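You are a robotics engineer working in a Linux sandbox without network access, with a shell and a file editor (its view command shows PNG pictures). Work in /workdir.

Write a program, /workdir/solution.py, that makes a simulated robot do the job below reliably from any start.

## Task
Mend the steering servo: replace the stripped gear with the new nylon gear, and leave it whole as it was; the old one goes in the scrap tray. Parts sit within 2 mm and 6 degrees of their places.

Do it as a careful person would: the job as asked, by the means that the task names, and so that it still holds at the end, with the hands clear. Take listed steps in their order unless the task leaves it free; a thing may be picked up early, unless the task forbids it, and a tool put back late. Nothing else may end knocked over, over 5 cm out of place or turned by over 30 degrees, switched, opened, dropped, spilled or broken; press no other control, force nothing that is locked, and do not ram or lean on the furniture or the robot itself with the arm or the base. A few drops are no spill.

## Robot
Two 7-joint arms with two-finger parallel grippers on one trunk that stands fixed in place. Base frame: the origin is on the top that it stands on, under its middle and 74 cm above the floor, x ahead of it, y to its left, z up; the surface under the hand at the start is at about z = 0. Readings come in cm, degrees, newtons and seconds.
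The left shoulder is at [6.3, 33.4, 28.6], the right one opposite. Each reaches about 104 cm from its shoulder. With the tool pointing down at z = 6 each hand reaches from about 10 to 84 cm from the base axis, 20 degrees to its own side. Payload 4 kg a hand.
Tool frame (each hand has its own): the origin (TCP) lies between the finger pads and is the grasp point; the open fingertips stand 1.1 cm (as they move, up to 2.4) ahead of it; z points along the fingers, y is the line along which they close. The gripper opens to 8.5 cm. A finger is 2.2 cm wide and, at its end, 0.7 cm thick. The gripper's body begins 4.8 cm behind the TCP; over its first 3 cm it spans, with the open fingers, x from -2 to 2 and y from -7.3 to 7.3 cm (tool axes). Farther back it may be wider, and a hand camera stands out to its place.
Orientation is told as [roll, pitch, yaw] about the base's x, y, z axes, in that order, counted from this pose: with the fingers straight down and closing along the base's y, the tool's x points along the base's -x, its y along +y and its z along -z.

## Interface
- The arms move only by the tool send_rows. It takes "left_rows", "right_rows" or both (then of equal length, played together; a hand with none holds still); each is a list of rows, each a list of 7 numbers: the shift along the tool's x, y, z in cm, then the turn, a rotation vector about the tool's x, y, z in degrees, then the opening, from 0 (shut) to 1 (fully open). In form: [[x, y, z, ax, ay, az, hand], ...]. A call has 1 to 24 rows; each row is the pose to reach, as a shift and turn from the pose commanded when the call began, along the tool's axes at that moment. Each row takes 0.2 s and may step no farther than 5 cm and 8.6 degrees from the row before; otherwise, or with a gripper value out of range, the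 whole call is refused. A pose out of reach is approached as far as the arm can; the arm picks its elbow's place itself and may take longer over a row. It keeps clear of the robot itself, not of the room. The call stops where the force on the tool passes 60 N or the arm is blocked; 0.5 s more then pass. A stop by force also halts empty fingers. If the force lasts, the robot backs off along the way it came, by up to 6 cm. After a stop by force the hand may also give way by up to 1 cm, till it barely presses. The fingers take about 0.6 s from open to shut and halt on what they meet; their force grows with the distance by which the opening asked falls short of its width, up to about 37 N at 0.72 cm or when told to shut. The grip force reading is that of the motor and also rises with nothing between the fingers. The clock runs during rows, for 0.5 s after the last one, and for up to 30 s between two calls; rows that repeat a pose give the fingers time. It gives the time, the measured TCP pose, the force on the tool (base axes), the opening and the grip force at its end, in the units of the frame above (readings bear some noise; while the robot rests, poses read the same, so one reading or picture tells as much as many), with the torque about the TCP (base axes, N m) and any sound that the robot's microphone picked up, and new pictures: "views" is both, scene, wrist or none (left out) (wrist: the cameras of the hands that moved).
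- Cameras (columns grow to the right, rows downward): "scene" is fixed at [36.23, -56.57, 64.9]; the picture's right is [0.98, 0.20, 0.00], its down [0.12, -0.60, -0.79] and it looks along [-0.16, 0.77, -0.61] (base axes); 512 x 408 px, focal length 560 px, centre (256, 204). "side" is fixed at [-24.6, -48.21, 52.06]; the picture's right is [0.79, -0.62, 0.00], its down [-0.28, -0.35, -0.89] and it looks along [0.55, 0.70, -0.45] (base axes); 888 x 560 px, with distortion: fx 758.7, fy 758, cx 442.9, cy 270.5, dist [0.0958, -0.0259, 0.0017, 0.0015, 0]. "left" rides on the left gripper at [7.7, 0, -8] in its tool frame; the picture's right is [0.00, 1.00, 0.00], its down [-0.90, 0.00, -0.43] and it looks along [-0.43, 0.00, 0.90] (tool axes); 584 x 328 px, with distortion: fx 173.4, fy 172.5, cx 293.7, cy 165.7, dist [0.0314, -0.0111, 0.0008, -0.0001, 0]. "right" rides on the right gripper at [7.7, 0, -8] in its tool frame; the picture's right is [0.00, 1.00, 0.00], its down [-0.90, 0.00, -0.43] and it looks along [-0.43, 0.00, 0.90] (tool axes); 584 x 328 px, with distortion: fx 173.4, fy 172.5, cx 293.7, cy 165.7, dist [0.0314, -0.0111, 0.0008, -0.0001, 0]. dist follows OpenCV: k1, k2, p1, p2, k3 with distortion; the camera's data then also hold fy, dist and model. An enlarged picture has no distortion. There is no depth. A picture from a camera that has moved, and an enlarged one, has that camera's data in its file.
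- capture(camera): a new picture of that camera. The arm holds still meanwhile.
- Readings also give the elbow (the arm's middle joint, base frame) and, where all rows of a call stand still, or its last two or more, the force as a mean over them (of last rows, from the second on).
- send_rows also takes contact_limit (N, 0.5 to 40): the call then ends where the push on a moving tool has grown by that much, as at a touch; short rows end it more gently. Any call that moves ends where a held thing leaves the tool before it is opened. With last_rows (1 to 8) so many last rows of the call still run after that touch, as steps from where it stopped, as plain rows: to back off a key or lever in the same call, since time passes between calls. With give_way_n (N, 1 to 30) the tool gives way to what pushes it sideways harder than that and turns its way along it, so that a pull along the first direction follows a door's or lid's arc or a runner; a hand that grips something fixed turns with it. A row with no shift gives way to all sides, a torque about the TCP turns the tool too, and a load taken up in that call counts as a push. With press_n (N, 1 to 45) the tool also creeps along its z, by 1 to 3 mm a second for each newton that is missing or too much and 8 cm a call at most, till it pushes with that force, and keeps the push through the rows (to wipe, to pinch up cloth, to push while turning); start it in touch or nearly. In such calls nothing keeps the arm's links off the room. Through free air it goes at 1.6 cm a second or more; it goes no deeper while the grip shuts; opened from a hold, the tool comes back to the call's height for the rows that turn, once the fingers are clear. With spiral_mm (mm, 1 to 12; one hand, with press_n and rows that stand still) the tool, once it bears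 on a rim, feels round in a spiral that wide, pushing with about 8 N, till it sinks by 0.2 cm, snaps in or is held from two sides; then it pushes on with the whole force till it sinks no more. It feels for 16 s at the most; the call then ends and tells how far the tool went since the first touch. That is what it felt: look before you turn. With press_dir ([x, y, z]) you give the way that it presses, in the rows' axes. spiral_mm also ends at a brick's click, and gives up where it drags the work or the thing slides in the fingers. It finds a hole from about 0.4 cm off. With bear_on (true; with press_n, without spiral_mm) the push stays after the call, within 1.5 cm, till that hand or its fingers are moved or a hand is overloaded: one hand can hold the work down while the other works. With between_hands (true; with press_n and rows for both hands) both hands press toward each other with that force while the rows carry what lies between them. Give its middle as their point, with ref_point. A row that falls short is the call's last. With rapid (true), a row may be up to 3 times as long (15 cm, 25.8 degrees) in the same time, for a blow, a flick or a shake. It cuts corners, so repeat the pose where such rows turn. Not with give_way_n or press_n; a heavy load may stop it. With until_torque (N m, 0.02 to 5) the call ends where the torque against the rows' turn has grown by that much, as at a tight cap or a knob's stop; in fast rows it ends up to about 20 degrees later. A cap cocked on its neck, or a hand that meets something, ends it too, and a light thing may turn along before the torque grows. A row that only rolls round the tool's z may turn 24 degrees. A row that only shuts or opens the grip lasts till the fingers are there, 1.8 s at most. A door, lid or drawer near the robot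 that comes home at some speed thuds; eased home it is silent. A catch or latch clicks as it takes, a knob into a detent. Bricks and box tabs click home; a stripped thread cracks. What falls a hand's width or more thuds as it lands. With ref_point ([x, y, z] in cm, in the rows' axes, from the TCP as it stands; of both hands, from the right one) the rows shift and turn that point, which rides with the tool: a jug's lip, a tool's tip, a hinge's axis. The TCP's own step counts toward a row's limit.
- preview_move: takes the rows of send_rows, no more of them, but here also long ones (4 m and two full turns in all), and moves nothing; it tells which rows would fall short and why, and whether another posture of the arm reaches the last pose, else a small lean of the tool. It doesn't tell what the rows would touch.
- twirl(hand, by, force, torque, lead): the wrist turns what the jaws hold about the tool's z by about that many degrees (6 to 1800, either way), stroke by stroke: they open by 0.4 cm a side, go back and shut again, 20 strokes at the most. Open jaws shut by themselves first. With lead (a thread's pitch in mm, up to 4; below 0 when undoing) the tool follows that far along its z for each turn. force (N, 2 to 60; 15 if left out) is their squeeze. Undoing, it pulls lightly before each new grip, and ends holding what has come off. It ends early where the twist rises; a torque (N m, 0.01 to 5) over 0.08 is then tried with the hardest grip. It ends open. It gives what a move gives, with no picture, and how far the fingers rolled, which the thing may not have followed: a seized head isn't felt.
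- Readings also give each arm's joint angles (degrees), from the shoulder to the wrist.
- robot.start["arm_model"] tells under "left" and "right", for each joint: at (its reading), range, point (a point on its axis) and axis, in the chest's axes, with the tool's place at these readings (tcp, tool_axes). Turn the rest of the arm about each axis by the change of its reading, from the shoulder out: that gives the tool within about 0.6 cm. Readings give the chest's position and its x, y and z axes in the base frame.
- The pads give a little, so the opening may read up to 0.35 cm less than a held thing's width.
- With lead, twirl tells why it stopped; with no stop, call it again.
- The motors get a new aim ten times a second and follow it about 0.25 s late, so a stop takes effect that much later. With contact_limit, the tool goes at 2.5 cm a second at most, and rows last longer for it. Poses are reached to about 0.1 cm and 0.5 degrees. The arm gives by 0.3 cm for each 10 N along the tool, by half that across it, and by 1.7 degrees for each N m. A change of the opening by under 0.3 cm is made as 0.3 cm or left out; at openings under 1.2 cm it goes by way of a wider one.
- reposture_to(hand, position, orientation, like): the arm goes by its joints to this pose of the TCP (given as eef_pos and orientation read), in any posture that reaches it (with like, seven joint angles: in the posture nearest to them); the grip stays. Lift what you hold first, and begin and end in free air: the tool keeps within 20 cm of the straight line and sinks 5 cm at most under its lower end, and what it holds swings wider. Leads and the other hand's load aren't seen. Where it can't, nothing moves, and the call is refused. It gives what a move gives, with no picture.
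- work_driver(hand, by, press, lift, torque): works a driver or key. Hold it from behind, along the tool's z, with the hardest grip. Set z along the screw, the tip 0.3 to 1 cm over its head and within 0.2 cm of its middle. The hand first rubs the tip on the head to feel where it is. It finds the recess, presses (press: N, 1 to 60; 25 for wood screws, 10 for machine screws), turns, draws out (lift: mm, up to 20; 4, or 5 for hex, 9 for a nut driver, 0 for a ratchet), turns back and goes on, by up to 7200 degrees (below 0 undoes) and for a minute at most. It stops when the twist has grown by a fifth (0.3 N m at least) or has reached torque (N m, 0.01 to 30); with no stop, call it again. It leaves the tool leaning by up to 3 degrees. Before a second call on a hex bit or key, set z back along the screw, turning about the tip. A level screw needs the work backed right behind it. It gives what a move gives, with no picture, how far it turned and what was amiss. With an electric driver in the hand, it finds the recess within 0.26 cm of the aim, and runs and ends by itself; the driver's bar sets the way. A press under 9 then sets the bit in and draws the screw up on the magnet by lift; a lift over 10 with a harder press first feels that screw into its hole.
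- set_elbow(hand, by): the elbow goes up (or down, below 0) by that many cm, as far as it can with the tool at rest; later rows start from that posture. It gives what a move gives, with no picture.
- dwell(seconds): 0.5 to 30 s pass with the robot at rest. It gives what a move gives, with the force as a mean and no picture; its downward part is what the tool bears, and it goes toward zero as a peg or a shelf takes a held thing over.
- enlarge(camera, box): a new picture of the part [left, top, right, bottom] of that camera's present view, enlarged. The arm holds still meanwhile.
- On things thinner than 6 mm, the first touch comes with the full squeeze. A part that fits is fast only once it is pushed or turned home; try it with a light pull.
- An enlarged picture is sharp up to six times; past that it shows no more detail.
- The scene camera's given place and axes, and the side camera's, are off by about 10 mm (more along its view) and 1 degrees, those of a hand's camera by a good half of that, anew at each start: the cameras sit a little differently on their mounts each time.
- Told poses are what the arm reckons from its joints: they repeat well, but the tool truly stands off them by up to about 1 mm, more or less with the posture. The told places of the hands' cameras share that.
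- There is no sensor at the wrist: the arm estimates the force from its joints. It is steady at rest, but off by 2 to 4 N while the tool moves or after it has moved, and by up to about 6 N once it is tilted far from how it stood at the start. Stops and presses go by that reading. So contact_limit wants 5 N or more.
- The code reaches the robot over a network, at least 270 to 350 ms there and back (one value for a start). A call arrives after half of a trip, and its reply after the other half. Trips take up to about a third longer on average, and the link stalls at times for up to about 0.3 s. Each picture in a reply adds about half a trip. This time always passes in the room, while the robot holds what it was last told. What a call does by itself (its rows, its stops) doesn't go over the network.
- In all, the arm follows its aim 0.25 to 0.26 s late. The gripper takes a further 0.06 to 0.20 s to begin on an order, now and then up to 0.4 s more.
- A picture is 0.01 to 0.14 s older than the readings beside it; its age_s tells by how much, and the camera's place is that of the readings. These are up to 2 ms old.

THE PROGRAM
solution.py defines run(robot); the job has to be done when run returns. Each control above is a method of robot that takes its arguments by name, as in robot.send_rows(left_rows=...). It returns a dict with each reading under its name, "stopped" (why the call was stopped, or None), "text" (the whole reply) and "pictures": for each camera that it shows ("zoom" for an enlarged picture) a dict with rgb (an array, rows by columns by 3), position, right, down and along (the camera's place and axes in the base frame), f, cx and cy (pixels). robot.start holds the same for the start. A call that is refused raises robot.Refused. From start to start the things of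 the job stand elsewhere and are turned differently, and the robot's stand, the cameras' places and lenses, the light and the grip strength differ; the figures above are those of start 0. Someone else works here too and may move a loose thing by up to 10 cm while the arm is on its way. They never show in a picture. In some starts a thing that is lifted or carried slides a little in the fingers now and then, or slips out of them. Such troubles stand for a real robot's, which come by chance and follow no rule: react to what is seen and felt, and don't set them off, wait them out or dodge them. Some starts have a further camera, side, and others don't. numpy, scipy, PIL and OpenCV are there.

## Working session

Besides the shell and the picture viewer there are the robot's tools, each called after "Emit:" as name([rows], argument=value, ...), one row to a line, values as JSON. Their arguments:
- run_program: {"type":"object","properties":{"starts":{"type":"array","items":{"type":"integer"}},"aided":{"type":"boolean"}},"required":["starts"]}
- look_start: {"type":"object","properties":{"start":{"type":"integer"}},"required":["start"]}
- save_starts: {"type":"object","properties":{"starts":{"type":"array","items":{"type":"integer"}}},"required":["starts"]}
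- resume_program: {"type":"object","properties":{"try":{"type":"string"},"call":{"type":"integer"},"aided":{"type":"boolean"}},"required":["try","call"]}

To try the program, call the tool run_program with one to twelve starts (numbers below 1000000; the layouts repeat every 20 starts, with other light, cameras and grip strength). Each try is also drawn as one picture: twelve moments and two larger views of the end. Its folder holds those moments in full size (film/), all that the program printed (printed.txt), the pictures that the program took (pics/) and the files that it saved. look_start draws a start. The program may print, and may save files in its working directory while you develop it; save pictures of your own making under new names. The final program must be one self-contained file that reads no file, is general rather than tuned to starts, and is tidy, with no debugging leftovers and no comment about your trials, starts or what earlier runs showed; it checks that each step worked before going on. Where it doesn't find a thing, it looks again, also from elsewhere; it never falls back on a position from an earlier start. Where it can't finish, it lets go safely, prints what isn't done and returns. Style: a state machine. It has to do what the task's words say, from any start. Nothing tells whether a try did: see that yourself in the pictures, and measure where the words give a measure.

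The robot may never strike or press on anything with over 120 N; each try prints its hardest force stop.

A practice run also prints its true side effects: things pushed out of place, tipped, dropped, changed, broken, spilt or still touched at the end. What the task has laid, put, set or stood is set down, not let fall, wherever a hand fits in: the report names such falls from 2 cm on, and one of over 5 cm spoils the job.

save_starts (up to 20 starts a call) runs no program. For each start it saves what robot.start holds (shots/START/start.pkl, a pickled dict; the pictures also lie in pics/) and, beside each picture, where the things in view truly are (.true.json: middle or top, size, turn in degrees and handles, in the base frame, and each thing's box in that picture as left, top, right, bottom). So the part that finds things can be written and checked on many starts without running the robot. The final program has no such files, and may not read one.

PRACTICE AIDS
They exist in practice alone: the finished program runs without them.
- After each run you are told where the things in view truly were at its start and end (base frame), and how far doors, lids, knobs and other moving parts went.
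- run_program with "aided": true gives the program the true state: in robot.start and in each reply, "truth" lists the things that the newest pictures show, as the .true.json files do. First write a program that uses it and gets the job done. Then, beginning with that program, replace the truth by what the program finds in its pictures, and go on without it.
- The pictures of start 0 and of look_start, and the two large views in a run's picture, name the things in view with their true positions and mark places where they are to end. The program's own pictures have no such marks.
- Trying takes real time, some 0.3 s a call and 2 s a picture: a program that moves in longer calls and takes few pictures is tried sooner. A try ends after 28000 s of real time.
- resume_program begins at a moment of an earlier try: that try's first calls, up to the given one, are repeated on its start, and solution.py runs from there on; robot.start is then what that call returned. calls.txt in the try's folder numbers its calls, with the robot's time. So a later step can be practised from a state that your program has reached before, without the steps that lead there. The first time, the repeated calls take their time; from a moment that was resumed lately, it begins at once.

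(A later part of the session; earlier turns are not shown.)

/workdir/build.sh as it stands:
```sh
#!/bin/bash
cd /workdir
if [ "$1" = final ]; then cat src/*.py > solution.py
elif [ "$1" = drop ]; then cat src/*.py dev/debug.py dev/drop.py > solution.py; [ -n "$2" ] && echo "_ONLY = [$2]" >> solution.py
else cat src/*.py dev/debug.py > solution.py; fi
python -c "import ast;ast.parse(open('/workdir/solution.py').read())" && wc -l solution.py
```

```bash
cd /workdir && cat src/60_machine.py; cat dev/debug.py dev/drop.py
```

```text
# ---------------------------------------------------------------------------
# The job
# ---------------------------------------------------------------------------

LOOK_HEIGHT = 20.0
OVERVIEW_HEIGHT = 28.0
REST_HEIGHT = 45.0
SEATED = 0.2                # a part that stops less than this short of its seat is in it
SNAP_FORCES = (26, 32, 38)
HEAVY = 5.5                 # more load than this is no loose part
MOST_SETBACKS = 25
MOST_STATES = 320


class State(Enum):
    SURVEY = auto()         # find the board, and move the other hand out of the way
    CHOOSE = auto()         # decide what comes next
    SEARCH = auto()         # find a thing whose place is not known
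    CALIBRATE = auto()      # learn how the camera sits on the working hand
    PLAN = auto()           # choose the grasp and the place to go
    SWAP = auto()           # let the other hand take over the work
    APPROACH = auto()       # go over the part and measure it
    GRASP = auto()          # take it and draw it free
    CARRY = auto()          # bring it over its place and measure that
    ALIGN = auto()          # hold it just over its place and measure it again
    LAY = auto()            # lower it till it lies on the board or in the tray
    INSERT = auto()         # or lower it onto its pin till it is seated
    SNAP = auto()           # press the cover till it snaps home
    STRAIGHTEN = auto()     # turn the tray back, if it has crept round
    RELEASE = auto()        # let go, and see that it is where it should be
    INSPECT = auto()        # look over the finished work
    RECOVER = auto()        # get clear after a setback
    ABANDON = auto()        # set down what is in the hand
    WITHDRAW = auto()       # take the hand away
    REPORT = auto()
    DONE = auto()


AFTER_SETBACK = {State.SURVEY: State.WITHDRAW, State.RECOVER: State.CHOOSE,
                 State.ABANDON: State.WITHDRAW, State.WITHDRAW: State.REPORT}


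class Stuck(Exception):
    """The job cannot go on."""


class Repair:
    def __init__(self, robot):
        self.robot = robot
        self.bench = Bench()
        self.hand, self.other = Hand(robot, "right"), Hand(robot, "left")
        self.part = self.host = self.way = None     # what goes where (no host: the board), and how
        self.handled = set()
        self.swaps = 0                              # since a part was last moved

    def run(self):
        state, setbacks, count = State.SURVEY, 0, 0
        while state is not State.DONE:
            count += 1
            try:
                if state is State.CHOOSE and (setbacks > MOST_SETBACKS or count > MOST_STATES):
                    raise Stuck("too many attempts")
                state = getattr(self, state.name.lower())()
            except (Setback, self.robot.Refused) as setback:
                print(f"{state.name}: {setback}")
                setbacks += 1
                state = AFTER_SETBACK.get(state, State.RECOVER)
            except Stuck as reason:
                print(f"{state.name}: {reason}")
                state = State.ABANDON

    # -- the states

    def survey(self):
        pictures = self.robot.start["pictures"]
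        views = [View(pictures[name]) for name in ("right", "left", "scene", "side") if name in pictures]
        self.bench.board = next(filter(None, map(find_board, views)), None)
        for azimuth in (50, 30, 70):
            if not self.bench.board:
                point = at_height(self.hand.shoulder + 42 * heading(azimuth), REST_HEIGHT)
                self.hand.travel(Pose.of(point, azimuth - 120), REST_HEIGHT)
                self.bench.board = find_board(self.hand.look())
        if not self.bench.board:
            raise Stuck("the repair board is nowhere to be seen")
        self.rest(self.other)
        return State.CHOOSE

    def choose(self):
        if self.bench.servo.pose and not self.hand.calibrated:
            return State.CALIBRATE
        if self.bench.lost():
            return State.SEARCH
        if not self.holding():
            self.part, self.host = self.bench.next_step()
        return State.PLAN if self.part else State.INSPECT

    def search(self):
        bench, thing = self.bench, self.bench.lost()[0]
        if thing.last_seen is not None and self.find_at(thing, thing.last_seen):
            return State.CHOOSE
        model, tried = bench.appearance(thing), []
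        stations = (4, -3, None), (14, -6, 70), (-10, -4, -70), (18, -8, -70), (0, -8, 70), (-18, -6, 0)
        for x, y, twist in stations:
            self.stand(bench.board.out((x, y, 0)), OVERVIEW_HEIGHT, twist)
            view = self.hand.look()
            bench.board = find_board(view) or bench.board
            places = []
            for strength, point in spots(view, bench.board, model, BOARD_TOP + 0.6 * model.height):
                tries = sum(norm(point - other) < 2.5 for other in tried)
                places.append((-strength * bench.promise(thing, view, point) / (1 + tries), point))
            for _, point in cheapest(places)[:3]:
                if self.find_at(thing, point):
                    return State.CHOOSE
                tried.append(point)
        raise Stuck(f"the {thing.name} is nowhere to be seen")

    def calibrate(self):
        hand, servo = self.hand, self.bench.servo
        model, sightings, misfit = self.bench.appearance(servo), [], 0.0
        first = np.copysign(110, hand.twist(hand.aim))
        for count, twist in enumerate(np.linspace(first, -first, 5)):
            self.stand(servo.pose.pos, TRAVEL_HEIGHT + 6 * (count % 2), twist)
            view = hand.look(servo.middle, model.radius + 2)
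            guesses = [servo.pose.spun(spin) for spin in (0, -3, 3)]
            fit = locate(model, view, guesses, 2.0, (1.0, 1.5))
            if fit.share > SURE_FIT:
                sightings.append((Match(model.detail, fit.pose, view, 0.05, 0.015), fit.pose))
                hand.mount, pose, misfit = solve_mount(sightings)
                servo.put(pose)
        if len(sightings) < 4 or misfit > 0.15:
            hand.mount = Pose()
            servo.lose()
            raise Setback(f"the views of the {hand.side} camera do not agree")
        hand.calibrated = True
        return State.CHOOSE

    def plan(self):
        bench, held = self.bench, self.holding()
        hosts = [self.host]
        if held and self.part is bench.output:
            hosts.append(bench.peg)
        if held or self.swaps or self.host is bench.peg or bench.tipped(self.part):
            hosts.append(None)
        for host in dict.fromkeys(hosts):
            hands = [self.hand] if host is self.host else [self.hand, self.other]
            self.way = bench.plan(self.hand, self.part, host, hands)
            if self.way:
                self.host = host
                return State.CARRY if held else State.APPROACH
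        if held or self.swaps > 2:
            raise Stuck(f"there is no way to move the {self.part.name}")
        return State.SWAP

    def swap(self):
        self.rest(self.hand)
        self.hand, self.other = self.other, self.hand
        self.hand.barred = []
        self.swaps += 1
        if not self.part.host:
            self.part.lose()
        return State.CHOOSE

    def approach(self):
        hand, part = self.hand, self.part
        planned = part.pose
        self.go(self.grasp_pose(), TRAVEL_HEIGHT)
        hand.jaws(part.clear_opening(self.way.width))
        self.measure_with_host(part)
        if not differ(part.pose, planned) and self.grasp_pose().pos[2] < TRAVEL_HEIGHT - 7:
            hand.move(self.grasp_pose().shifted(4 * UP))
            self.measure(part)
        return State.CHOOSE if differ(part.pose, planned) else State.GRASP

    def grasp(self):
        hand, part = self.hand, self.part
        goal, width = self.grasp_pose(), self.way.width
        hand.move(goal.shifted(2.5 * UP), 1.0)
        if hand.sink(2.5, 0.3) and hand.pose.pos[2] > goal.pos[2] + 0.15:
            hand.barred.append(goal)
            raise Setback(f"the fingers met something on their way to the {part.name}")
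        hand.jaws(width - SQUEEZE)
        self.handled.add(part)
        if abs(hand.opening - width) > 0.25:
            part.lose()
            raise Setback(f"the fingers did not close on the {part.name}")
        if part is self.bench.tray:
            return State.STRAIGHTEN
        pose, host = part.pose, part.host
        part.put(pose, hand)
        if host and part.handling.snaps and not self.comes_free():
            part.put(pose, host)
            raise Setback(f"the {part.name} does not come free")
        hand.rise(goal.pos[2] + part.handling.entry + 0.4, 0.25)
        hand.rise(TRAVEL_HEIGHT, 1.5)
        return State.CARRY

    def carry(self):
        planned = self.berth_pose()
        self.keep_hold()
        radius = self.part.model.radius
        hanging = radius if max(self.part.pose.tilt, planned.tilt) > 45 else 0.0
        self.go(self.set_pose() @ Pose((radius - 1.2, 0, 0)), TRAVEL_HEIGHT + hanging)
        self.keep_hold()
        if self.host:
            self.measure(self.host)
        else:
            self.see_room(planned)
        self.measure(self.part)
        moved = differ(self.berth_pose(), planned, 1.5, 8.0)
        slid = differ(self.part.place.inverse(), self.way.grasp, 0.5, 5.0)
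        return State.CHOOSE if moved or slid else State.ALIGN

    def align(self):
        hand, part, bench = self.hand, self.part, self.bench
        entries = {bench.servo: part.handling.entry, bench.peg: PEG_ENTRY}
        hover = (entries.get(self.host, 2.4) + 0.6 - self.way.lift) * UP
        planned = self.set_pose()
        hand.move(planned.shifted(hover), 1.5)
        self.keep_hold()
        self.measure(part)
        if differ(self.set_pose(), planned):
            raise Setback(f"the {part.name} slid in the fingers")
        hand.move(self.set_pose().shifted(hover), 0.3)
        hand.sounds = ""
        return State.INSERT if self.host in entries else State.LAY

    def lay(self):
        hand, lift = self.hand, self.way.lift
        rocks = bool(self.host) and self.host.pose.tilt > 3
        down = hand.sink(self.gap() - 0.4, 0.2) or rocks or hand.sink(0.4 if lift else 2.4, 0.12) or lift
        self.keep_hold()
        if not down or self.gap() > 0.8:
            raise Setback(f"the {self.part.name} did not come to rest in its place")
        return State.RELEASE

    def insert(self):
        hand, part = self.hand, self.part
        snaps = part.handling.snaps and self.host is self.bench.servo
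        hand.sink(self.gap() + (0.0 if self.way.lift else 0.6), 0.12)
        self.keep_hold()
        if self.gap() > SEATED:
            hand.press(8)
            for _ in range(2):
                if self.gap() > SEATED:
                    hand.press(10, spiral_mm=3)
                    hand.press(8, at_height(self.set_pose().pos - hand.pose.pos, 0))
            hand.ease_off()
            self.keep_hold()
        if self.gap() > SEATED and "snap" not in hand.sounds:
            raise Setback(f"the {part.name} stopped {self.gap():.1f} cm short of its seat")
        return State.SNAP if snaps else State.RELEASE

    def snap(self):
        for force in SNAP_FORCES:
            if "snap" not in self.hand.sounds:
                self.hand.press(force)
        self.hand.ease_off()
        if "snap" not in self.hand.sounds and self.comes_free():
            raise Setback(f"the {self.part.name} did not snap home")
        return State.RELEASE

    def straighten(self):
        hand, tray = self.hand, self.bench.tray
        goal = hand.aim.swung(self.bench.tray_turn() * tray.pose.axis, tray.pose.pos)
        hand.rise(hand.aim.pos[2] + tray.handling.entry, 0.2)
        hand.move(goal.shifted(tray.handling.entry * UP), 0.2)
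        hand.move(goal.shifted(0.2 * UP), 0.2)
        return State.RELEASE

    def release(self):
        hand, part = self.hand, self.part
        part.put(self.berth_pose(), self.host)
        hand.jaws(part.clear_opening(self.way.width))
        hand.rise(hand.aim.pos[2] + 2.5, 0.6)
        hand.rise(TRAVEL_HEIGHT)
        self.measure_with_host(part)
        if self.host and part.host is not self.host:
            raise Setback(f"the {part.name} is not where it should be")
        self.swaps, hand.barred = 0, []
        return State.CHOOSE

    def inspect(self):
        bench = self.bench
        self.hand.jaws(FULL_OPENING)
        for things in ((bench.tray, bench.stripped), (bench.servo, bench.cover, bench.horn)):
            self.stand(things[0].pose.pos, TRAVEL_HEIGHT + 2)
            for thing in things:
                self.measure(thing)
        return State.CHOOSE if bench.next_step()[0] else State.WITHDRAW

    def recover(self):
        hand = self.hand
        if not self.holding():
            hand.jaws(max(hand.asked, hand.opening + JAW_PLAY * (hand.opening > hand.asked + 0.3)))
        hand.aim = hand.pose
        hand.rise(TRAVEL_HEIGHT, 0.5)
        return State.CHOOSE

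    def abandon(self):
        hand = self.hand
        if self.holding():
            self.host, self.way = None, self.bench.plan(hand, self.part, None, [hand])
            if self.way:
                self.go(self.set_pose(), TRAVEL_HEIGHT)
        return State.WITHDRAW

    def withdraw(self):
        hand = self.hand
        if self.holding():
            hand.sink(hand.aim.pos[2], 0.2)
            self.part.lose()
            hand.jaws(hand.opening + JAW_PLAY)
        hand.rise(OVERVIEW_HEIGHT, 2.0)
        return State.REPORT

    def report(self):
        undone = [f"the {part.name} is not in the {host.name}" for part, host in self.bench.ends()
                  if part.host is not host]
        print("Not done: " + "; ".join(undone) if undone else "The servo is mended.")
        return State.DONE

    # -- moving

    def grasp_pose(self):
        return self.part.pose @ self.way.grasp

    def berth_pose(self):
        return self.host.pose.upright @ self.way.berth if self.host else self.way.berth

    def set_pose(self):
        return self.berth_pose().shifted(self.way.lift * UP) @ self.part.place.inverse()

    def gap(self):
        """How far the part in the hand is above its place."""
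        return self.hand.pose.pos[2] - self.set_pose().pos[2]

    def go(self, pose, height):
        """Brings the hand over the pose, to that height."""
        goal = Pose(at_height(pose.pos, height), pose.rot)
        try:
            self.hand.travel(goal, max(self.hand.aim.pos[2], height))
        except Shortfall:
            self.hand.barred.append(pose)
            raise

    def stand(self, point, height, twist=None):
        """Brings the hand over the point, or as near as it can get, for a look."""
        hand, options = self.hand, []
        twist = hand.twist(hand.aim) if twist is None else twist
        points = hand_points(FULL_OPENING)
        for offset in (vec(0, 0, 0), *(7 * heading(np.arange(0, 360, 60)))):
            place = at_height(point + offset, height)
            for roll in (twist, *range(-120, 121, 30)):
                pose = Pose.of(place, bearing(place - hand.shoulder) + roll - 180)
                cost = hand.strain(pose) + self.bench.crowding(pose.out(points), [self.part])
                options.append((cost + norm(offset) / 4 + abs(roll - twist) / 60, pose))
        for _, pose in cheapest(options):
            if hand.reaches(pose, hand.aim.pos[2]):
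                self.go(pose, height)
                return True
        return False

    def rest(self, hand):
        """Lifts the hand and swings it away from the board, clear of the wall."""
        board, options = self.bench.board, []
        hand.rise(LOOK_HEIGHT)
        twist, points = np.clip(hand.twist(hand.aim), -120, 120), hand_points(FULL_OPENING)
        for azimuth in range(-75, 76, 15):
            place = at_height(hand.shoulder + 25 * heading(azimuth), REST_HEIGHT)
            pose = Pose.of(place, azimuth + twist - 180)
            room = [self.bench.room(step.out(points)) for step in hand.route(hand.aim, pose, 5.0, 20.0)]
            if min(room) > min(room[0], 4.0) - 1.0 and room[-1] > 3.0:
                options.append((-Block(BOARD_HALF, 0, 100).distance(board.into(place)), pose))
        for _, pose in cheapest(options):
            if hand.reaches(pose, REST_HEIGHT):
                return hand.move(pose)

    def holding(self):
        """Whether the part is in the hand; one that has left it is lost."""
        hand, part = self.hand, self.part
        if part and part.host is hand and hand.opening < hand.asked + SQUEEZE - 0.4:
            part.lose()
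        return bool(part) and part.host is hand

    def keep_hold(self):
        if not self.holding():
            raise Setback(f"the {self.part.name} left the fingers")

    def comes_free(self):
        """Pulls at the part; one that is fast to the servo is lowered again."""
        hand, start = self.hand, self.hand.aim
        hand.sounds = ""
        hand.rise(start.pos[2] + 1.25, 0.25)
        if "pop" in hand.sounds or hand.load < HEAVY:
            return True
        hand.move(start, 0.25)
        return False

    # -- looking

    def fit(self, thing, view, guesses, radius):
        """Fits the thing to the view and notes its place; says whether it was there."""
        bench, held = self.bench, thing.host is self.hand
        model = bench.appearance(thing)
        cover = bench.solids(guesses[0].pos, [thing, *(bench.seated() if thing is bench.servo else ())])
        flat = thing in (bench.servo, bench.peg) and self.hand.calibrated
        view = view.yellow_outline() if thing is bench.tray else view
        fit = locate(model, view, guesses, radius, FLAT if flat else FREE, cover)
        if thing is bench.tray and fit.pose:
            guess = bench.propped(view, fit.pose.out(model.height * UP), fit.pose.yaw)
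            propped = locate(model, view, [guess], 0.6, PROPPED, cover)
            close = propped.pose and propped.pose.angle_to(fit.pose) < 8
            fit = propped if close and propped.share > 0.7 * fit.share else fit
        pose = fit.pose
        if fit.share < SURE_FIT or thing in bench.parts and bench.mistaken(thing, view, pose, cover):
            return False
        if held:
            thing.put(pose, self.hand)
            return True
        level = bench.level(thing, pose) if thing in bench.parts else None
        if level is not None:
            middle = pose.out(thing.handling.grip.height * UP)
            upright = view.slid(pose.swung(-pose.lean, middle), middle, level)
            pose = refine(model.detail, view, upright, FLAT, FINE_STAGES, cover).pose
        elif thing in bench.parts and pose.tilt > TIPPED:
            middle = pose.out(model.middle)
            hover = min(model.bottom(pose) - vec(*bench.supports(middle)), key=abs)
            pose = view.slid(pose, middle, pose.pos[2] - hover) if abs(hover) < 0.45 else pose
        bench.settle(thing, pose)
        if thing.host is bench.servo and thing not in self.handled and model.round:
            thing.home = Pose.of(thing.handling.seat, thing.place.yaw)
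            bench.nylon.home = bench.stripped.home
        return True

    def measure(self, thing):
        """Looks closely at a thing, where it is believed to be."""
        pose, middle = thing.pose, thing.middle
        view = self.hand.look(middle, thing.model.radius + 1.0)
        if thing is not self.bench.tray and self.fit(thing, view, [pose], 0.6):
            return
        if thing.host is self.hand:
            axes, grip = self.hand.pose.rot, pose.out(thing.handling.grip.height * UP)
            guesses = [pose.swung(axes @ vec(roll, pitch, 0), grip)
                       for roll in range(-24, 25, 8) for pitch in range(-40, 41, 8)]
            if not self.fit(thing, view, guesses, 1.5) and self.host in (self.bench.servo, self.bench.peg):
                self.host = None
                raise Setback(f"the {thing.name} cannot be made out in the fingers")
        elif not self.fit(thing, view, self.bench.lying(thing, view, middle), 2.0):
            thing.lose()
            raise Setback(f"the {thing.name} is not where it was")

    def measure_with_host(self, part):
        """Measures a part, after what it sits in; the peg cannot be seen under its gear."""
        if part.host and part.host is not self.bench.peg:
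            self.measure(part.host)
        self.measure(part)

    def find_at(self, thing, point):
        if not self.stand(point, LOOK_HEIGHT):
            return False
        view = self.hand.look(point, thing.model.radius + 3.0)
        return self.fit(thing, view, self.bench.lying(thing, view, point), 2.5)

    def see_room(self, berth):
        """Makes sure that nothing has come to lie where the part is to be set down."""
        bench, step = self.bench, 0.2
        spot, half = self.part.model.footprint(berth)
        view = self.hand.look(spot.pos, self.part.model.radius + 2.0)
        points = spot.out(grid(*(np.arange(-h, h, step) for h in half + 0.5), 0.0))
        shown = view.clear(points.reshape(-1, 3), bench.solids(spot.pos)).reshape(points.shape[:2])
        if (~bluish(view.colours(points)))[shown].sum() * step ** 2 > 1.5:
            bench.spoilt_spots.append(spot.pos)
            raise Setback("the spot on the board is not free")


def differ(pose, other, distance=0.4, angle=4.0):
    return norm(pose.pos - other.pos) > distance or pose.angle_to(other) > angle


def run(robot):
    Repair(robot).run()


# ---- development hooks (not part of the final program)
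import time as _time, pickle as _pickle
np.set_printoptions(precision=2, suppress=True, linewidth=200)
_N = [0]; _J = [None]; _WATCH = ('repair board', 'scrap tray')
def _p(pose): return 'None' if pose is None else '%s yaw %.1f tilt %.1f' % (pose.pos, pose.yaw, pose.tilt)
def _draw(model, pose, view, cover, text):
    im = view.rgb.copy()
    if pose is not None:
        p, d, idx = model.detail.seen(pose, view, cover); m = Match(model.detail, pose, view, 0.04, 0.015, cover)
        ok = set(m.index[np.abs(m.errors(pose)) < 1.2]) if len(m.index) else set()
        if len(p):
            px, n = view.normals(pose.out(p), d @ pose.rot.T)
            for q, nn, i in zip(px, n, idx):
                t = vec(nn[1], -nn[0]) * 1.2
                cv2.line(im, tuple(((q - t) * 16).astype(int)), tuple(((q + t) * 16).astype(int)), (0, 255, 0) if i in ok else (255, 0, 255), 1, cv2.LINE_AA, 4)
    cv2.putText(im, text, (4, 320), 0, 0.5, (255, 255, 0), 1)
    return im
_locate = locate
def locate(model, view, guesses, radius, slack, cover=()):
    t = _time.process_time(); fit = _locate(model, view, guesses, radius, slack, cover); share, pose = fit.share, fit.pose; _N[0] += 1
    print('      L%03d n=%d share %.2f %s (%.1fs)' % (_N[0], len(guesses), share, _p(pose), _time.process_time() - t))
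    cv2.imwrite('L%03d.jpg' % _N[0], _draw(model, pose, view, cover, '%.2f' % share)[..., ::-1])
    pl = lambda p: (p.pos, p.rot)
    bl = lambda c: [(pl(f), [(b.round, b.half, b.centre) for b in bs]) for f, bs in c]
    b = _J[0].bench
    _pickle.dump(dict(rgb=cv2.imencode('.png', view.rgb)[1], f=view.f, centre=view.centre, pose=pl(view.pose), told=pl(view.told), vcover=bl(view.cover), guesses=[pl(g) for g in guesses], radius=radius, slack=slack, cover=bl(cover), share=share, result=pose and pl(pose),
                      name=next((t.name for t in b.things if t.model is model), 'servo'), seated=[p.name for p in b.seated()], held=_J[0].part.name if _J[0].part and _J[0].part.host is _J[0].hand else None), open('L%03d.pkl' % _N[0], 'wb'))
    return fit
_solve = solve_mount
def solve_mount(s):
    r = _solve(s); print('      mount', r[0].pos, turn_vector(r[0].rot), _p(r[1]), 'misfit %.3f' % r[2]); return r
_send = Hand.send
def _dsend(self, poses, **o):
    r = _send(self, poses, **o); t = self.reading['text']
    extra = [l for l in t.split('\n') if not l.startswith(('t:', 'left_', 'right_', 'chest')) and 'joints allow' not in l and 'stops so far' not in l]
    F = self.read('contact_force')
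    if extra or o or norm(F) > 5 or not r:
        print('      send', o or '', 'at', self.pose.pos, 'err', self.pose.pos - poses[-1].pos, 'F', F, 'w', self.opening, extra or '')
    return r
Hand.send = _dsend
_reaches = Hand.reaches
def _dreach(self, goal, h):
    n = len(self.barred); r = _reaches(self, goal, h)
    if len(self.barred) > n: print('      unreachable', _p(goal))
    return r
Hand.reaches = _dreach
def _wrap_state(name):
    f = getattr(Repair, name)
    def g(self):
        _J[0] = self; t = _time.process_time()
        if name != 'choose': print('%6.1f %s %s %s -> %s' % (self.hand.reading['t'], name.upper(), self.hand.side, self.bench.lost()[0].name if name == 'search' else self.part and self.part.name, self.host and self.host.name))
        if 'truth' in self.robot.start and name in ('recover', 'abandon'):
            print('      TRUE', *['%s %s %s %s;' % (x['name'], x['centre'], x.get('yaw'), x.get('tilt')) for x in self.robot.capture(camera='scene')['truth'] if 'centre' in x and x['name'] not in _WATCH])
        r = f(self)
        if name == 'survey': print('      board', _p(self.bench.board), 'rest', _p(self.other.pose))
        if name == 'plan' and self.way: print('      grasp', _p(self.grasp_pose()), 'berth', _p(self.berth_pose()), 'goal', _p(self.berth_pose() @ self.way.grasp), 'lift', self.way.lift, '(%.1fs)' % (_time.process_time() - t))
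        return r
    setattr(Repair, name, g)
for _s in State:
    if _s is not State.DONE: _wrap_state(_s.name.lower())
_fit = Repair.fit
def _dfit(self, thing, view, guesses, radius):
    r = _fit(self, thing, view, guesses, radius)
    if r and thing.host: print('         %s in %s: %s' % (thing.name, getattr(thing.host, 'name', 'hand'), _p(thing.place)), thing.place.lean if thing.host is self.hand else '')
    return r
Repair.fit = _dfit
_LOG = open('log.txt', 'w'); _stdprint = print
def print(*a):
    _stdprint(*a, file=_LOG, flush=True)
    if not str(a[0]).startswith(' ') and not str(a[0])[0].isdigit(): _stdprint(*a)


# ---- development: let one part fall on its way, to practise the recovery
_CASES = [('servo horn', None), ('output gear', 'peg'), ('nylon gear', 'servo'), ('gear cover', None), ('output gear', 'servo'), ('stripped gear', 'scrap tray'), ('servo horn', 'servo'), ('gear cover', 'servo')]
_DROPPED = []
_carry = Repair.carry
def _dcarry(self):
    rng = np.random.default_rng(int(self.robot.start['pictures']['scene']['rgb'].sum()))
    case = _CASES[rng.integers(len(_CASES))] if _ONLY is None else _CASES[_ONLY[rng.integers(len(_ONLY))]]
    if not _DROPPED and case == (self.part.name, self.host and self.host.name):
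        _DROPPED.append(1); hand = self.hand
        goal = self.set_pose(); R = hand.route(hand.aim, Pose(at_height(goal.pos, TRAVEL_HEIGHT), goal.rot), 3.0)
        k = max(1, int(len(R) * rng.uniform(0.15, 0.85))); rows = hand.rows(R[:k + 2][:20])
        for r in rows[hand.side + '_rows'][k - 1:]: r[6] += 1.8 / 8.5
        hand.reading = self.robot.send_rows(**rows); hand.aim = R[:k + 2][:20][-1]
        hand.send([hand.aim] * 3)
        print('DROP', case)
    return _carry(self)
Repair.carry = _dcarry
_ONLY = None
```

```bash
cd /workdir && ./build.sh && ls runs | tail -30 && cat dev/show.sh && cat dev/plantest.py && grep -n -v "^      L\|send" runs/026_start121/log.txt | sed -n 1,80p | cut -c1-260
```

```text
1867 solution.py
023_start109
023_start112
023_start113
023_start114
023_start115
023_start116
023_start118
024_start119
024_start120
024_start121
024_start122
024_start123
024_start124
024_start125
024_start126
024_start127
024_start128
024_start130
024_start131
025_start0
026_start119
026_start120
026_start121
026_start122
026_start123
026_start124
026_start125
026_start127
026_start128
026_start131
#!/bin/bash
# show.sh RUN [from] [to]: compact log
f=/workdir/runs/$1/log.txt; [ -f $f ] || f=/workdir/runs/$1/printed.txt
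sed -e 's/"stopped in row \([0-9]*\) (\(.*\) hand): the force on the tool changed.*got"/touch r\1/' -e "s/{'contact_limit': \(.*\)} at/cl\1 at/" -e 's/ ([0-9.]*s)$//' -e 's/^   */ /' $f | awk -v a=${2:-0} -v b=${3:-99999} '{ if ($2 ~ /^[A-Z]+$/ && $1+0==$1) t=$1; if (t>=a && t<=b) print }' | cut -c1-220
exec(open('/workdir/dev/rp.py').read().split("if __name__")[0])
class R: start=pickle.load(open('/workdir/shots/2/start.pkl','rb'))
hand=Hand(R,'right'); hand.reaches=lambda *a:True
B.board=Pose.of((35.8,9.6,0),-129.9); B.servo.put(Pose.of((40,15,1.1),-130)); B.tray.put(Pose.of((24,-3,1.1),18)); B.peg.put(Pose((27,7,1.1)))
B.nylon.put(Pose((30.4,4.9,1.1)))
def pitch(p): return np.degrees(np.arctan2(-p.rot[2,0],p.rot[2,2]))
def show(part,host,rot,spot=(31,12,1.1)):
    for p in (B.horn,B.cover,B.output): p.lose()
    part.put(part.model.lying(rot,vec(*spot))); print('==',part.name,'tilt %.0f'%part.pose.tilt)
    for k in range(5):
        t=time.time()
        for h in dict.fromkeys([host,None]):
            w=B.plan(hand,part,h,[hand])
            if w: break
        if not w: print('  NO WAY'); break
        g=part.pose@w.grasp; b=h.pose.upright@w.berth if h else w.berth; goal=b@w.grasp
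        print('  -> %s w %.2f pick pitch %.0f z %.2f; place pitch %.0f z %.2f lift %.1f tilt %.0f at %s; centre in hand %s  %.1fs'%(h and h.name,w.width,pitch(g),g.pos[2],pitch(goal),goal.pos[2],w.lift,b.tilt,b.out(part.model.middle),w.grasp.into(part.handling.grip.height*UP)+fingertip(w.width)*UP,time.time()-t))
        if h: break
        fall={66:34,78:50}.get(round(b.tilt),round(b.tilt))
        part.put(part.model.lying(turn(unit(b.lean)*(fall-b.tilt))@b.rot,at_height(b.out(part.model.middle),1.1)))
    part.lose()
T=lambda yaw,tilt,h=0: turn(yaw*UP)@turn(tilt*heading(h))
show(B.horn,B.servo,T(20,180)); show(B.horn,B.servo,T(70,50)); show(B.output,B.servo,T(10,115),(21,11,0)); show(B.output,B.servo,T(100,180))
show(B.stripped,B.tray,T(100,138)); show(B.stripped,B.tray,T(100,180))
show(B.nylon,B.servo,T(0,180)); show(B.nylon,B.servo,T(200,34)); show(B.nylon,B.servo,T(200,90)); show(B.nylon,B.servo,T(200,0))
show(B.cover,B.servo,T(50,180),(30,8,1.1)); show(B.cover,B.servo,T(50,90),(30,8,1.1)); show(B.cover,B.servo,T(50,0),(30,8,1.1))
1:   0.0 SURVEY right None -> None
2:      board [27.38 17.1   0.  ] yaw -131.7 tilt 0.0 rest [12.41 57.67 44.92] yaw 15.0 tilt 0.2
3:   0.0 SEARCH right servo -> None
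5:  13.6 CALIBRATE right None -> None
7:      mount [-0.    0.35 -0.73] [ 0.59 -0.17 -0.08] [36.11 24.16  1.1 ] yaw -164.0 tilt 0.0 misfit 0.001
9:      mount [-0.32 -0.34 -1.05] [ 0.64 -0.18 -0.04] [35.3  23.94  1.1 ] yaw -163.9 tilt 0.0 misfit 0.003
11:      mount [-0.3  -0.41 -1.11] [ 0.49 -0.3  -0.12] [35.26 23.93  1.1 ] yaw -163.9 tilt 0.0 misfit 0.009
13:      mount [-0.31 -0.45 -1.12] [ 0.39 -0.3  -0.01] [35.25 23.92  1.1 ] yaw -164.1 tilt 0.0 misfit 0.012
15:      mount [-0.33 -0.46 -1.13] [ 0.37 -0.2  -0.2 ] [35.26 23.92  1.1 ] yaw -163.9 tilt 0.0 misfit 0.023
16:  40.2 SEARCH right scrap tray -> None
19:  50.9 SEARCH right peg -> None
21:  60.8 SEARCH right nylon gear -> None
23:  70.0 PLAN right servo horn -> None
24:      grasp [33.63 23.45 10.59] yaw 136.1 tilt 0.0 berth [23.12 22.26  1.1 ] yaw -160.0 tilt 0.0 goal [23.12 22.26  3.8 ] yaw 140.0 tilt 0.0 lift 0.0 (2.5s)
25:  70.0 APPROACH right servo horn -> None
28:         servo horn in servo: [ 1.72 -0.02  6.79] yaw 0.2 tilt 0.0 
29:  80.4 GRASP right servo horn -> None
31:  91.2 CARRY right servo horn -> None
33:         servo horn in hand: [ 0.05 -0.06 -2.81] yaw 59.9 tilt 0.8 [-0.56  0.62  0.  ]
34:  94.4 ALIGN right servo horn -> None
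36:         servo horn in hand: [ 0.05 -0.07 -2.79] yaw 59.8 tilt 1.0 [-0.59  0.85  0.  ]
37:  99.7 LAY right servo horn -> None
40: 105.6 RELEASE right servo horn -> None
42: 110.6 PLAN right gear cover -> None
43:      grasp [35.45 23.99  7.98] yaw -164.0 tilt 0.0 berth [26.21 11.47  1.1 ] yaw -160.0 tilt 0.0 goal [26.21 11.47  3.9 ] yaw -160.0 tilt 0.0 lift 0.0 (0.6s)
44: 110.6 APPROACH right gear cover -> None
47:         gear cover in servo: [-0.21 -0.02  4.08] yaw 0.4 tilt 0.0 
48: 117.8 GRASP right gear cover -> None
51:DROP ('gear cover', None)
52: 136.2 CARRY right gear cover -> None
53:CARRY: the gear cover left the fingers
54: 136.2 RECOVER right gear cover -> None
55:      TRUE steering servo [35.2, 23.9, 4.2] -164.0 0; brass gear [36.8, 24.3, 6.0] -164.0 0; nylon gear [20.5, 1.9, 1.9] 172.0 0; output gear [33.5, 23.4, 7.1] -163.0 0; gear cover [31.3, 10.7, 2.9] -172.0 90; blue servo horn [23.1, 22.2, 1.8] -160.0 0; lea
56: 136.2 SEARCH right gear cover -> None
59: 150.4 PLAN right output gear -> peg
60:      grasp [33.2  23.33  8.57] yaw -164.0 tilt 0.0 berth [16.38 10.61  1.6 ] yaw -160.0 tilt 0.0 goal [16.01 10.47  4.67] yaw -160.0 tilt 0.0 lift 0.0 (0.6s)
61: 150.4 APPROACH right output gear -> peg
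64:         output gear in servo: [ 1.72 -0.02  4.4 ] yaw -5.0 tilt 0.0 
65: 158.1 PLAN right output gear -> peg
66:      grasp [33.19 23.25  8.57] yaw -164.1 tilt 0.0 berth [16.38 10.61  1.6 ] yaw -165.0 tilt 0.0 goal [16.01 10.47  4.67] yaw -160.0 tilt 0.0 lift 0.0 (0.6s)
67: 158.1 APPROACH right output gear -> peg
70:         output gear in servo: [ 1.69 -0.02  4.4 ] yaw -4.8 tilt 0.0 
71: 162.2 GRASP right output gear -> peg
73: 174.0 CARRY right output gear -> peg
76:         output gear in hand: [-0.37  0.05 -3.13] yaw -5.5 tilt 0.9 [ 0.3  -0.89  0.  ]
77: 176.7 ALIGN right output gear -> peg
79:         output gear in hand: [-0.39  0.05 -3.12] yaw -5.5 tilt 0.9 [ 0.23 -0.86  0.  ]
80: 182.5 INSERT right output gear -> peg
84: 189.8 RELEASE right output gear -> peg
86:         output gear in peg: [-0.07  0.01  0.5 ] yaw -164.8 tilt 0.0 
87: 195.0 PLAN right stripped gear -> scrap tray
88:      grasp [34.81 23.68  8.11] yaw -164.3 tilt 0.0 berth [7.23 8.   1.9 ] yaw -140.0 tilt 0.0 goal [6.92 7.75 4.51] yaw -140.0 tilt 0.0 lift 0.0 (1.0s)
89: 195.0 APPROACH right stripped gear -> scrap tray
92:         stripped gear in servo: [-0.01 -0.03  4.4 ] yaw 13.5 tilt 0.0 
93: 200.6 PLAN right stripped gear -> scrap tray
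94:      grasp [34.82 23.69  8.11] yaw -163.6 tilt 0.0 berth [7.23 8.   1.9 ] yaw -126.5 tilt 0.0 goal [6.92 7.75 4.51] yaw -140.0 tilt 0.0 lift 0.0 (1.0s)
95: 200.6 APPROACH right stripped gear -> scrap tray
98:         stripped gear in servo: [-0.02 -0.02  4.4 ] yaw 13.5 tilt 0.0 
99: 205.1 GRASP right stripped gear -> scrap tray
101: 217.2 CARRY right stripped gear -> scrap tray
105:         stripped gear in hand: [-0.37  0.07 -2.68] yaw 13.5 tilt 0.6 [ 0.53  0.19 -0.  ]
106: 220.9 ALIGN right stripped gear -> scrap tray
108:         stripped gear in hand: [-0.31  0.07 -2.6 ] yaw 13.4 tilt 0.5 [ 0.5   0.08 -0.  ]
109: 226.8 LAY right stripped gear -> scrap tray
112: 233.3 RELEASE right stripped gear -> scrap tray
116:         stripped gear in scrap tray: [ 0.02 -0.15  0.5 ] yaw 109.6 tilt 1.5 
117: 238.4 PLAN right nylon gear -> servo
118:      grasp [20.22  1.65  3.71] yaw -157.6 tilt 0.0 berth [35.22 23.78  5.5 ] yaw -0.1 tilt 0.0 goal [34.83 23.66  8.11] yaw -163.6 tilt 0.0 lift 0.0 (0.7s)
119: 238.4 APPROACH right nylon gear -> servo
122: 248.1 GRASP right nylon gear -> servo
124: 259.4 CARRY right nylon gear -> servo
127:         nylon gear in hand: [-0.46  0.01 -2.59] yaw 163.6 tilt 0.5 [ 0.01  0.48 -0.  ]
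128: 263.6 ALIGN right nylon gear -> servo
130:         nylon gear in hand: [-0.46  0.05 -2.56] yaw 163.6 tilt 0.5 [ 0.18  0.48 -0.  ]
131: 268.7 INSERT right nylon gear -> servo
133: 275.5 RELEASE right nylon gear -> servo
136:         nylon gear in servo: [-0.04 -0.06  4.4 ] yaw 163.4 tilt 0.0 
137: 280.4 PLAN right output gear -> servo
138:      grasp [15.91 10.47  4.67] yaw -160.0 tilt 0.0 berth [33.59 23.3   5.5 ] yaw -168.4 tilt 0.0 goal [33.2  23.19  8.57] yaw -163.7 tilt 0.0 lift 0.0 (0.8s)
139: 280.4 APPROACH right output gear -> servo
```

```bash
cd /workdir && dev/show.sh 026_start121 310 520 | cut -c1-200
```

```text
 315.8 RELEASE right output gear -> servo
 L051 n=1 share 0.59 [35.21 23.8   1.1 ] yaw -164.2 tilt 0.0
 L052 n=1 share 0.84 [33.62 23.36  5.61] yaw -168.4 tilt 0.2
 output gear in servo: [ 1.71 -0.01  4.4 ] yaw -4.2 tilt 0.0 
 321.3 PLAN right gear cover -> servo
 grasp [31.33 10.59  3.24] yaw -81.5 tilt 1.8 berth [26.07 12.64  2.85] yaw 10.0 tilt 90.0 goal [26.3  11.37  3.14] yaw -80.0 tilt 0.6 lift 0.0
 321.3 APPROACH right gear cover -> None
 L053 n=1 share 0.62 [31.19 11.87  2.74] yaw 9.8 tilt 92.7
 L054 n=1 share 0.58 [31.15 11.92  2.88] yaw 9.5 tilt 93.4
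 334.9 GRASP right gear cover -> None
 send cl6.0 at [31.34 10.67  3.15] err [ 0.01  0.01 -0.03] F [-1.4 -0.8  0.5] w 8.53 
 347.6 CARRY right gear cover -> None
 L055 n=1 share 0.50 [26.6   9.6  17.76] yaw 13.2 tilt 88.5
 gear cover in hand: [-1.25 -0.02 -0.44] yaw 93.4 tilt 89.4 [-3.47 89.35  0.  ]
 350.6 ALIGN right gear cover -> None
 L056 n=1 share 0.52 [26.1  12.61  5.83] yaw 7.4 tilt 89.8
 gear cover in hand: [-1.2   0.   -0.48] yaw 90.3 tilt 89.2 [-0.8  89.22  0.  ]
 356.8 LAY right gear cover -> None
 send cl6.0 at [26.24 11.43  3.67] err [-0.02 -0.04 -0.02] F [-2.7 -1.1 -0.2] w 8.0 
 send cl6.0 at [26.25 11.48  3.29] err [-0.01  0.01  2.  ] F [-1.7 -1.8  1.2] w 8.0 [touch r7]
 362.9 RELEASE right gear cover -> None
 L057 n=1 share 0.59 [26.17 12.7   2.83] yaw 8.3 tilt 92.2
 368.1 PLAN right gear cover -> servo
 unreachable [18.08  2.42  4.01] yaw 20.0 tilt 50.2
 unreachable [18.12  2.35  4.01] yaw 40.0 tilt 50.2
 unreachable [18.18  2.3   4.01] yaw 60.0 tilt 50.2
 unreachable [18.26  2.28  4.01] yaw 80.0 tilt 50.2
 grasp [26.37 11.44  3.13] yaw -81.2 tilt 0.5 berth [26.07 12.64  2.85] yaw 10.0 tilt 90.0 goal [26.29 11.37  3.14] yaw -80.0 tilt 2.2 lift 0.0
 368.1 APPROACH right gear cover -> None
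 L058 n=1 share 0.56 [26.23 12.66  2.74] yaw 7.8 tilt 92.9
 L059 n=1 share 0.51 [26.19 12.7   2.86] yaw 9.4 tilt 93.6
 384.4 GRASP right gear cover -> None
 send cl6.0 at [26.38 11.48  3.14] err [-0.02  0.03  0.  ] F [-1.4 -1.9 -0.1] w 8.53 
 397.2 CARRY right gear cover -> None
 L060 n=1 share 0.48 [26.62  9.56 17.87] yaw 14.6 tilt 88.4
 gear cover in hand: [-1.24  0.04 -0.39] yaw 95.1 tilt 90.7 [-4.1  90.58  0.  ]
 400.2 ALIGN right gear cover -> None
 L061 n=1 share 0.51 [26.1  12.57  5.83] yaw 7.9 tilt 89.8
 gear cover in hand: [-1.15  0.1  -0.39] yaw 92.9 tilt 90.4 [-2.05 90.4   0.  ]
 406.4 LAY right gear cover -> None
 send cl6.0 at [26.15 11.54  3.66] err [ 0.    0.03 -0.02] F [-0.9  0.   0.2] w 8.0 
 send cl6.0 at [26.14 11.5   3.26] err [-0.01 -0.01  1.98] F [-0.2 -2.3  1.5] w 8.0 [touch r8]
 412.3 RELEASE right gear cover -> None
 L062 n=1 share 0.60 [26.02 12.72  2.84] yaw 7.8 tilt 92.3
 417.5 PLAN right gear cover -> servo
 unreachable [18.08  2.42  4.01] yaw 20.0 tilt 50.3
 unreachable [18.12  2.35  4.01] yaw 40.0 tilt 50.3
 unreachable [18.18  2.3   4.01] yaw 60.0 tilt 50.3
 unreachable [18.25  2.27  4.01] yaw 80.0 tilt 50.3
 grasp [26.21 11.46  3.13] yaw -81.6 tilt 0.5 berth [26.07 12.64  2.85] yaw 10.0 tilt 90.0 goal [26.29 11.37  3.14] yaw -80.0 tilt 2.3 lift 0.0
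 417.5 APPROACH right gear cover -> None
 L063 n=1 share 0.57 [26.02 12.67  2.72] yaw 7.4 tilt 92.8
 L064 n=1 share 0.51 [26.01 12.71  2.84] yaw 7.9 tilt 93.8
 432.1 GRASP right gear cover -> None
 send cl6.0 at [26.16 11.48  3.17] err [-0.02 -0.01  0.02] F [-1.5 -1.  -0.5] w 8.53 
 444.8 CARRY right gear cover -> None
 L065 n=1 share 0.50 [26.61  9.55 17.82] yaw 14.9 tilt 88.1
 gear cover in hand: [-1.25 -0.01 -0.37] yaw 95.2 tilt 89.9 [-4.26 89.78  0.  ]
 447.9 ALIGN right gear cover -> None
 L066 n=1 share 0.53 [26.19 12.61  5.77] yaw 8.1 tilt 89.9
 gear cover in hand: [-1.17  0.07 -0.39] yaw 93.1 tilt 89.5 [-2.37 89.49  0.  ]
 454.0 LAY right gear cover -> None
 send cl6.0 at [26.17 11.44  3.68] err [ 0.   -0.03  0.03] F [-1.  -0.6  0.2] w 8.0 
 send cl6.0 at [26.2  11.48  3.24] err [0.03 0.01 1.99] F [-2.  -0.5  0.2] w 8.0 [touch r8]
 459.9 RELEASE right gear cover -> None
 L067 n=1 share 0.60 [26.09 12.64  2.72] yaw 7.8 tilt 92.7
 465.1 PLAN right gear cover -> servo
 unreachable [18.09  2.42  4.  ] yaw 20.0 tilt 50.7
 unreachable [18.12  2.36  4.  ] yaw 40.0 tilt 50.7
 unreachable [18.18  2.31  4.  ] yaw 60.0 tilt 50.7
 unreachable [18.26  2.28  4.  ] yaw 80.0 tilt 50.7
 grasp [26.26 11.42  3.12] yaw -81.9 tilt 0.3 berth [26.07 12.64  2.85] yaw 10.0 tilt 90.0 goal [26.29 11.38  3.14] yaw -80.0 tilt 2.7 lift 0.0
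 465.1 APPROACH right gear cover -> None
 L068 n=1 share 0.62 [26.07 12.68  2.78] yaw 8.0 tilt 92.4
 L069 n=1 share 0.55 [26.07 12.63  2.82] yaw 7.9 tilt 91.8
 479.6 GRASP right gear cover -> None
 send cl6.0 at [26.26 11.39  3.07] err [ 0.02  0.02 -0.03] F [-1.1 -1.2  0.1] w 8.53 
 492.4 CARRY right gear cover -> None
 L070 n=1 share 0.54 [26.67  9.57 17.85] yaw 11.0 tilt 89.5
 gear cover in hand: [-1.2   0.03 -0.28] yaw 90.9 tilt 92.4 [-0.73 92.37  0.  ]
 495.3 ALIGN right gear cover -> None
 L071 n=1 share 0.54 [26.05 12.72  5.86] yaw 10.5 tilt 90.2
 gear cover in hand: [-1.23  0.08 -0.22] yaw 91.1 tilt 92.5 [-0.91 92.45  0.  ]
 501.6 LAY right gear cover -> None
 send cl6.0 at [26.22 11.39  3.48] err [ 0.03 -0.05 -0.02] F [-1.5 -1.  -1. ] w 8.0 
 send cl6.0 at [26.22 11.41  3.08] err [ 0.03 -0.03  1.98] F [-1.8 -2.7  0.8] w 8.0 [touch r7]
 507.6 RELEASE right gear cover -> None
 L072 n=1 share 0.64 [26.12 12.67  2.81] yaw 8.8 tilt 92.6
 512.8 PLAN right gear cover -> servo
 unreachable [18.09  2.42  4.  ] yaw 20.0 tilt 50.6
 unreachable [18.12  2.36  4.  ] yaw 40.0 tilt 50.6
 unreachable [18.18  2.31  4.  ] yaw 60.0 tilt 50.6
 unreachable [18.26  2.28  4.  ] yaw 80.0 tilt 50.6
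 grasp [26.32 11.42  3.12] yaw -80.9 tilt 0.3 berth [26.07 12.64  2.85] yaw 10.0 tilt 90.0 goal [26.29 11.38  3.14] yaw -80.0 tilt 2.6 lift 0.0
 512.8 APPROACH right gear cover -> None
 L073 n=1 share 0.56 [26.11 12.68  2.82] yaw 8.5 tilt 92.1
 L074 n=1 share 0.56 [26.1  12.6   2.78] yaw 11.4 tilt 92.0
```

```bash
cd /workdir && cat dev/rp.py | head -60; dev/show.sh 026_start121 40 70 | cut -c1-200
```

```text
import glob,pickle,json,sys,time
exec(''.join(open(f).read() for f in sorted(glob.glob('/workdir/src/*.py'))))
np.set_printoptions(precision=2,suppress=True,linewidth=200)
def P(t): return Pose(*t) if t is not None else None
def _p(pose): return 'None' if pose is None else '%s yaw %.1f tilt %.1f' % (pose.pos, pose.yaw, pose.tilt)
def BL(c):
    out=[]
    for f,bs in c:
        L=[]
        for r,h,ce in bs:
            b=Block(1.0,0,1); b.round,b.half,b.centre=r,h,ce; L.append(b)
        out.append((P(f),L))
    return out
B=Bench()
def load(fn):
    d=pickle.load(open(fn,'rb'))
    told=P(d['told'])
    v=View(dict(rgb=cv2.imdecode(d['rgb'],1),position=told.pos,right=told.rot[:,0],down=told.rot[:,1],along=told.rot[:,2],f=d['f'],cx=d['centre'][0]+.5,cy=d['centre'][1]+.5),cover=BL(d['vcover']))
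    v.pose=P(d['pose'])
    for p in B.parts:
        p.host,p.place=(B.servo,p.home) if p.name in d['seated'] else (None,None)
    th=next(t for t in B.things if t.name==d['name'])
    d.update(view=v,thing=th,model=B.appearance(th),guesses=[P(g) for g in d['guesses']],cover=BL(d['cover']),result=P(d['result']))
    return d
def draw(model, pose, view, cover, text, k=1):
    im = cv2.resize(view.rgb,None,fx=k,fy=k,interpolation=cv2.INTER_CUBIC)
    if pose is not None:
        p, d, idx = model.detail.seen(pose, view, cover); m = Match(model.detail, pose, view, 0.04, 0.015, cover)
        ok = set(m.index[np.abs(m.errors(pose)) < 1.2]) if len(m.index) else set()
        if len(p):
            px, n = view.normals(pose.out(p), d @ pose.rot.T); px=(px+.5)*k-.5
            for q, nn, i in zip(px, n, idx):
                t = vec(nn[1], -nn[0]) * 1.2*k
                cv2.line(im, tuple(((q - t) * 16).astype(int)), tuple(((q + t) * 16).astype(int)), (0, 255, 0) if i in ok else (255, 0, 255), 1, cv2.LINE_AA, 4)
    cv2.putText(im, text, (4, im.shape[0]-7), 0, 0.5, (255, 255, 0), 1)
    return im
if __name__=='__main__':
    for fn in sys.argv[1:]:
        d=load(fn); t=time.time(); f=locate(d['model'],d['view'],d['guesses'],d['radius'],d['slack'],d['cover'])
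        dd = 9 if f.pose is None or d['result'] is None else norm(f.pose.pos-d['result'].pos)
        if len(sys.argv)<12 or dd>0.05 or abs(f.share-d['share'])>0.06: print(fn[-22:],d['name'],'n',len(d['guesses']),'was %.2f'%d['share'],_p(d['result']),'| now %.2f'%f.share,_p(f.pose),'%.1fs'%(time.time()-t))
 40.2 SEARCH right scrap tray -> None
 L007 n=60 share 0.88 [7.25 7.98 1.09] yaw 124.9 tilt 3.7
 L008 n=1 share 0.81 [7.24 8.   1.1 ] yaw 123.8 tilt 0.5
 50.9 SEARCH right peg -> None
 L009 n=1 share 0.78 [16.38 10.61  1.1 ] yaw 3.0 tilt 0.0
 60.8 SEARCH right nylon gear -> None
 L010 n=62 share 0.80 [20.61  1.78  1.23] yaw 6.0 tilt 0.7
 70.0 PLAN right servo horn -> None
 grasp [33.63 23.45 10.59] yaw 136.1 tilt 0.0 berth [23.12 22.26  1.1 ] yaw -160.0 tilt 0.0 goal [23.12 22.26  3.8 ] yaw 140.0 tilt 0.0 lift 0.0
 70.0 APPROACH right servo horn -> None
 L011 n=1 share 0.79 [35.26 23.94  1.1 ] yaw -164.0 tilt 0.0
 L012 n=1 share 0.90 [33.6  23.49  7.87] yaw -163.9 tilt 0.4
 servo horn in servo: [ 1.72 -0.02  6.79] yaw 0.2 tilt 0.0 
```

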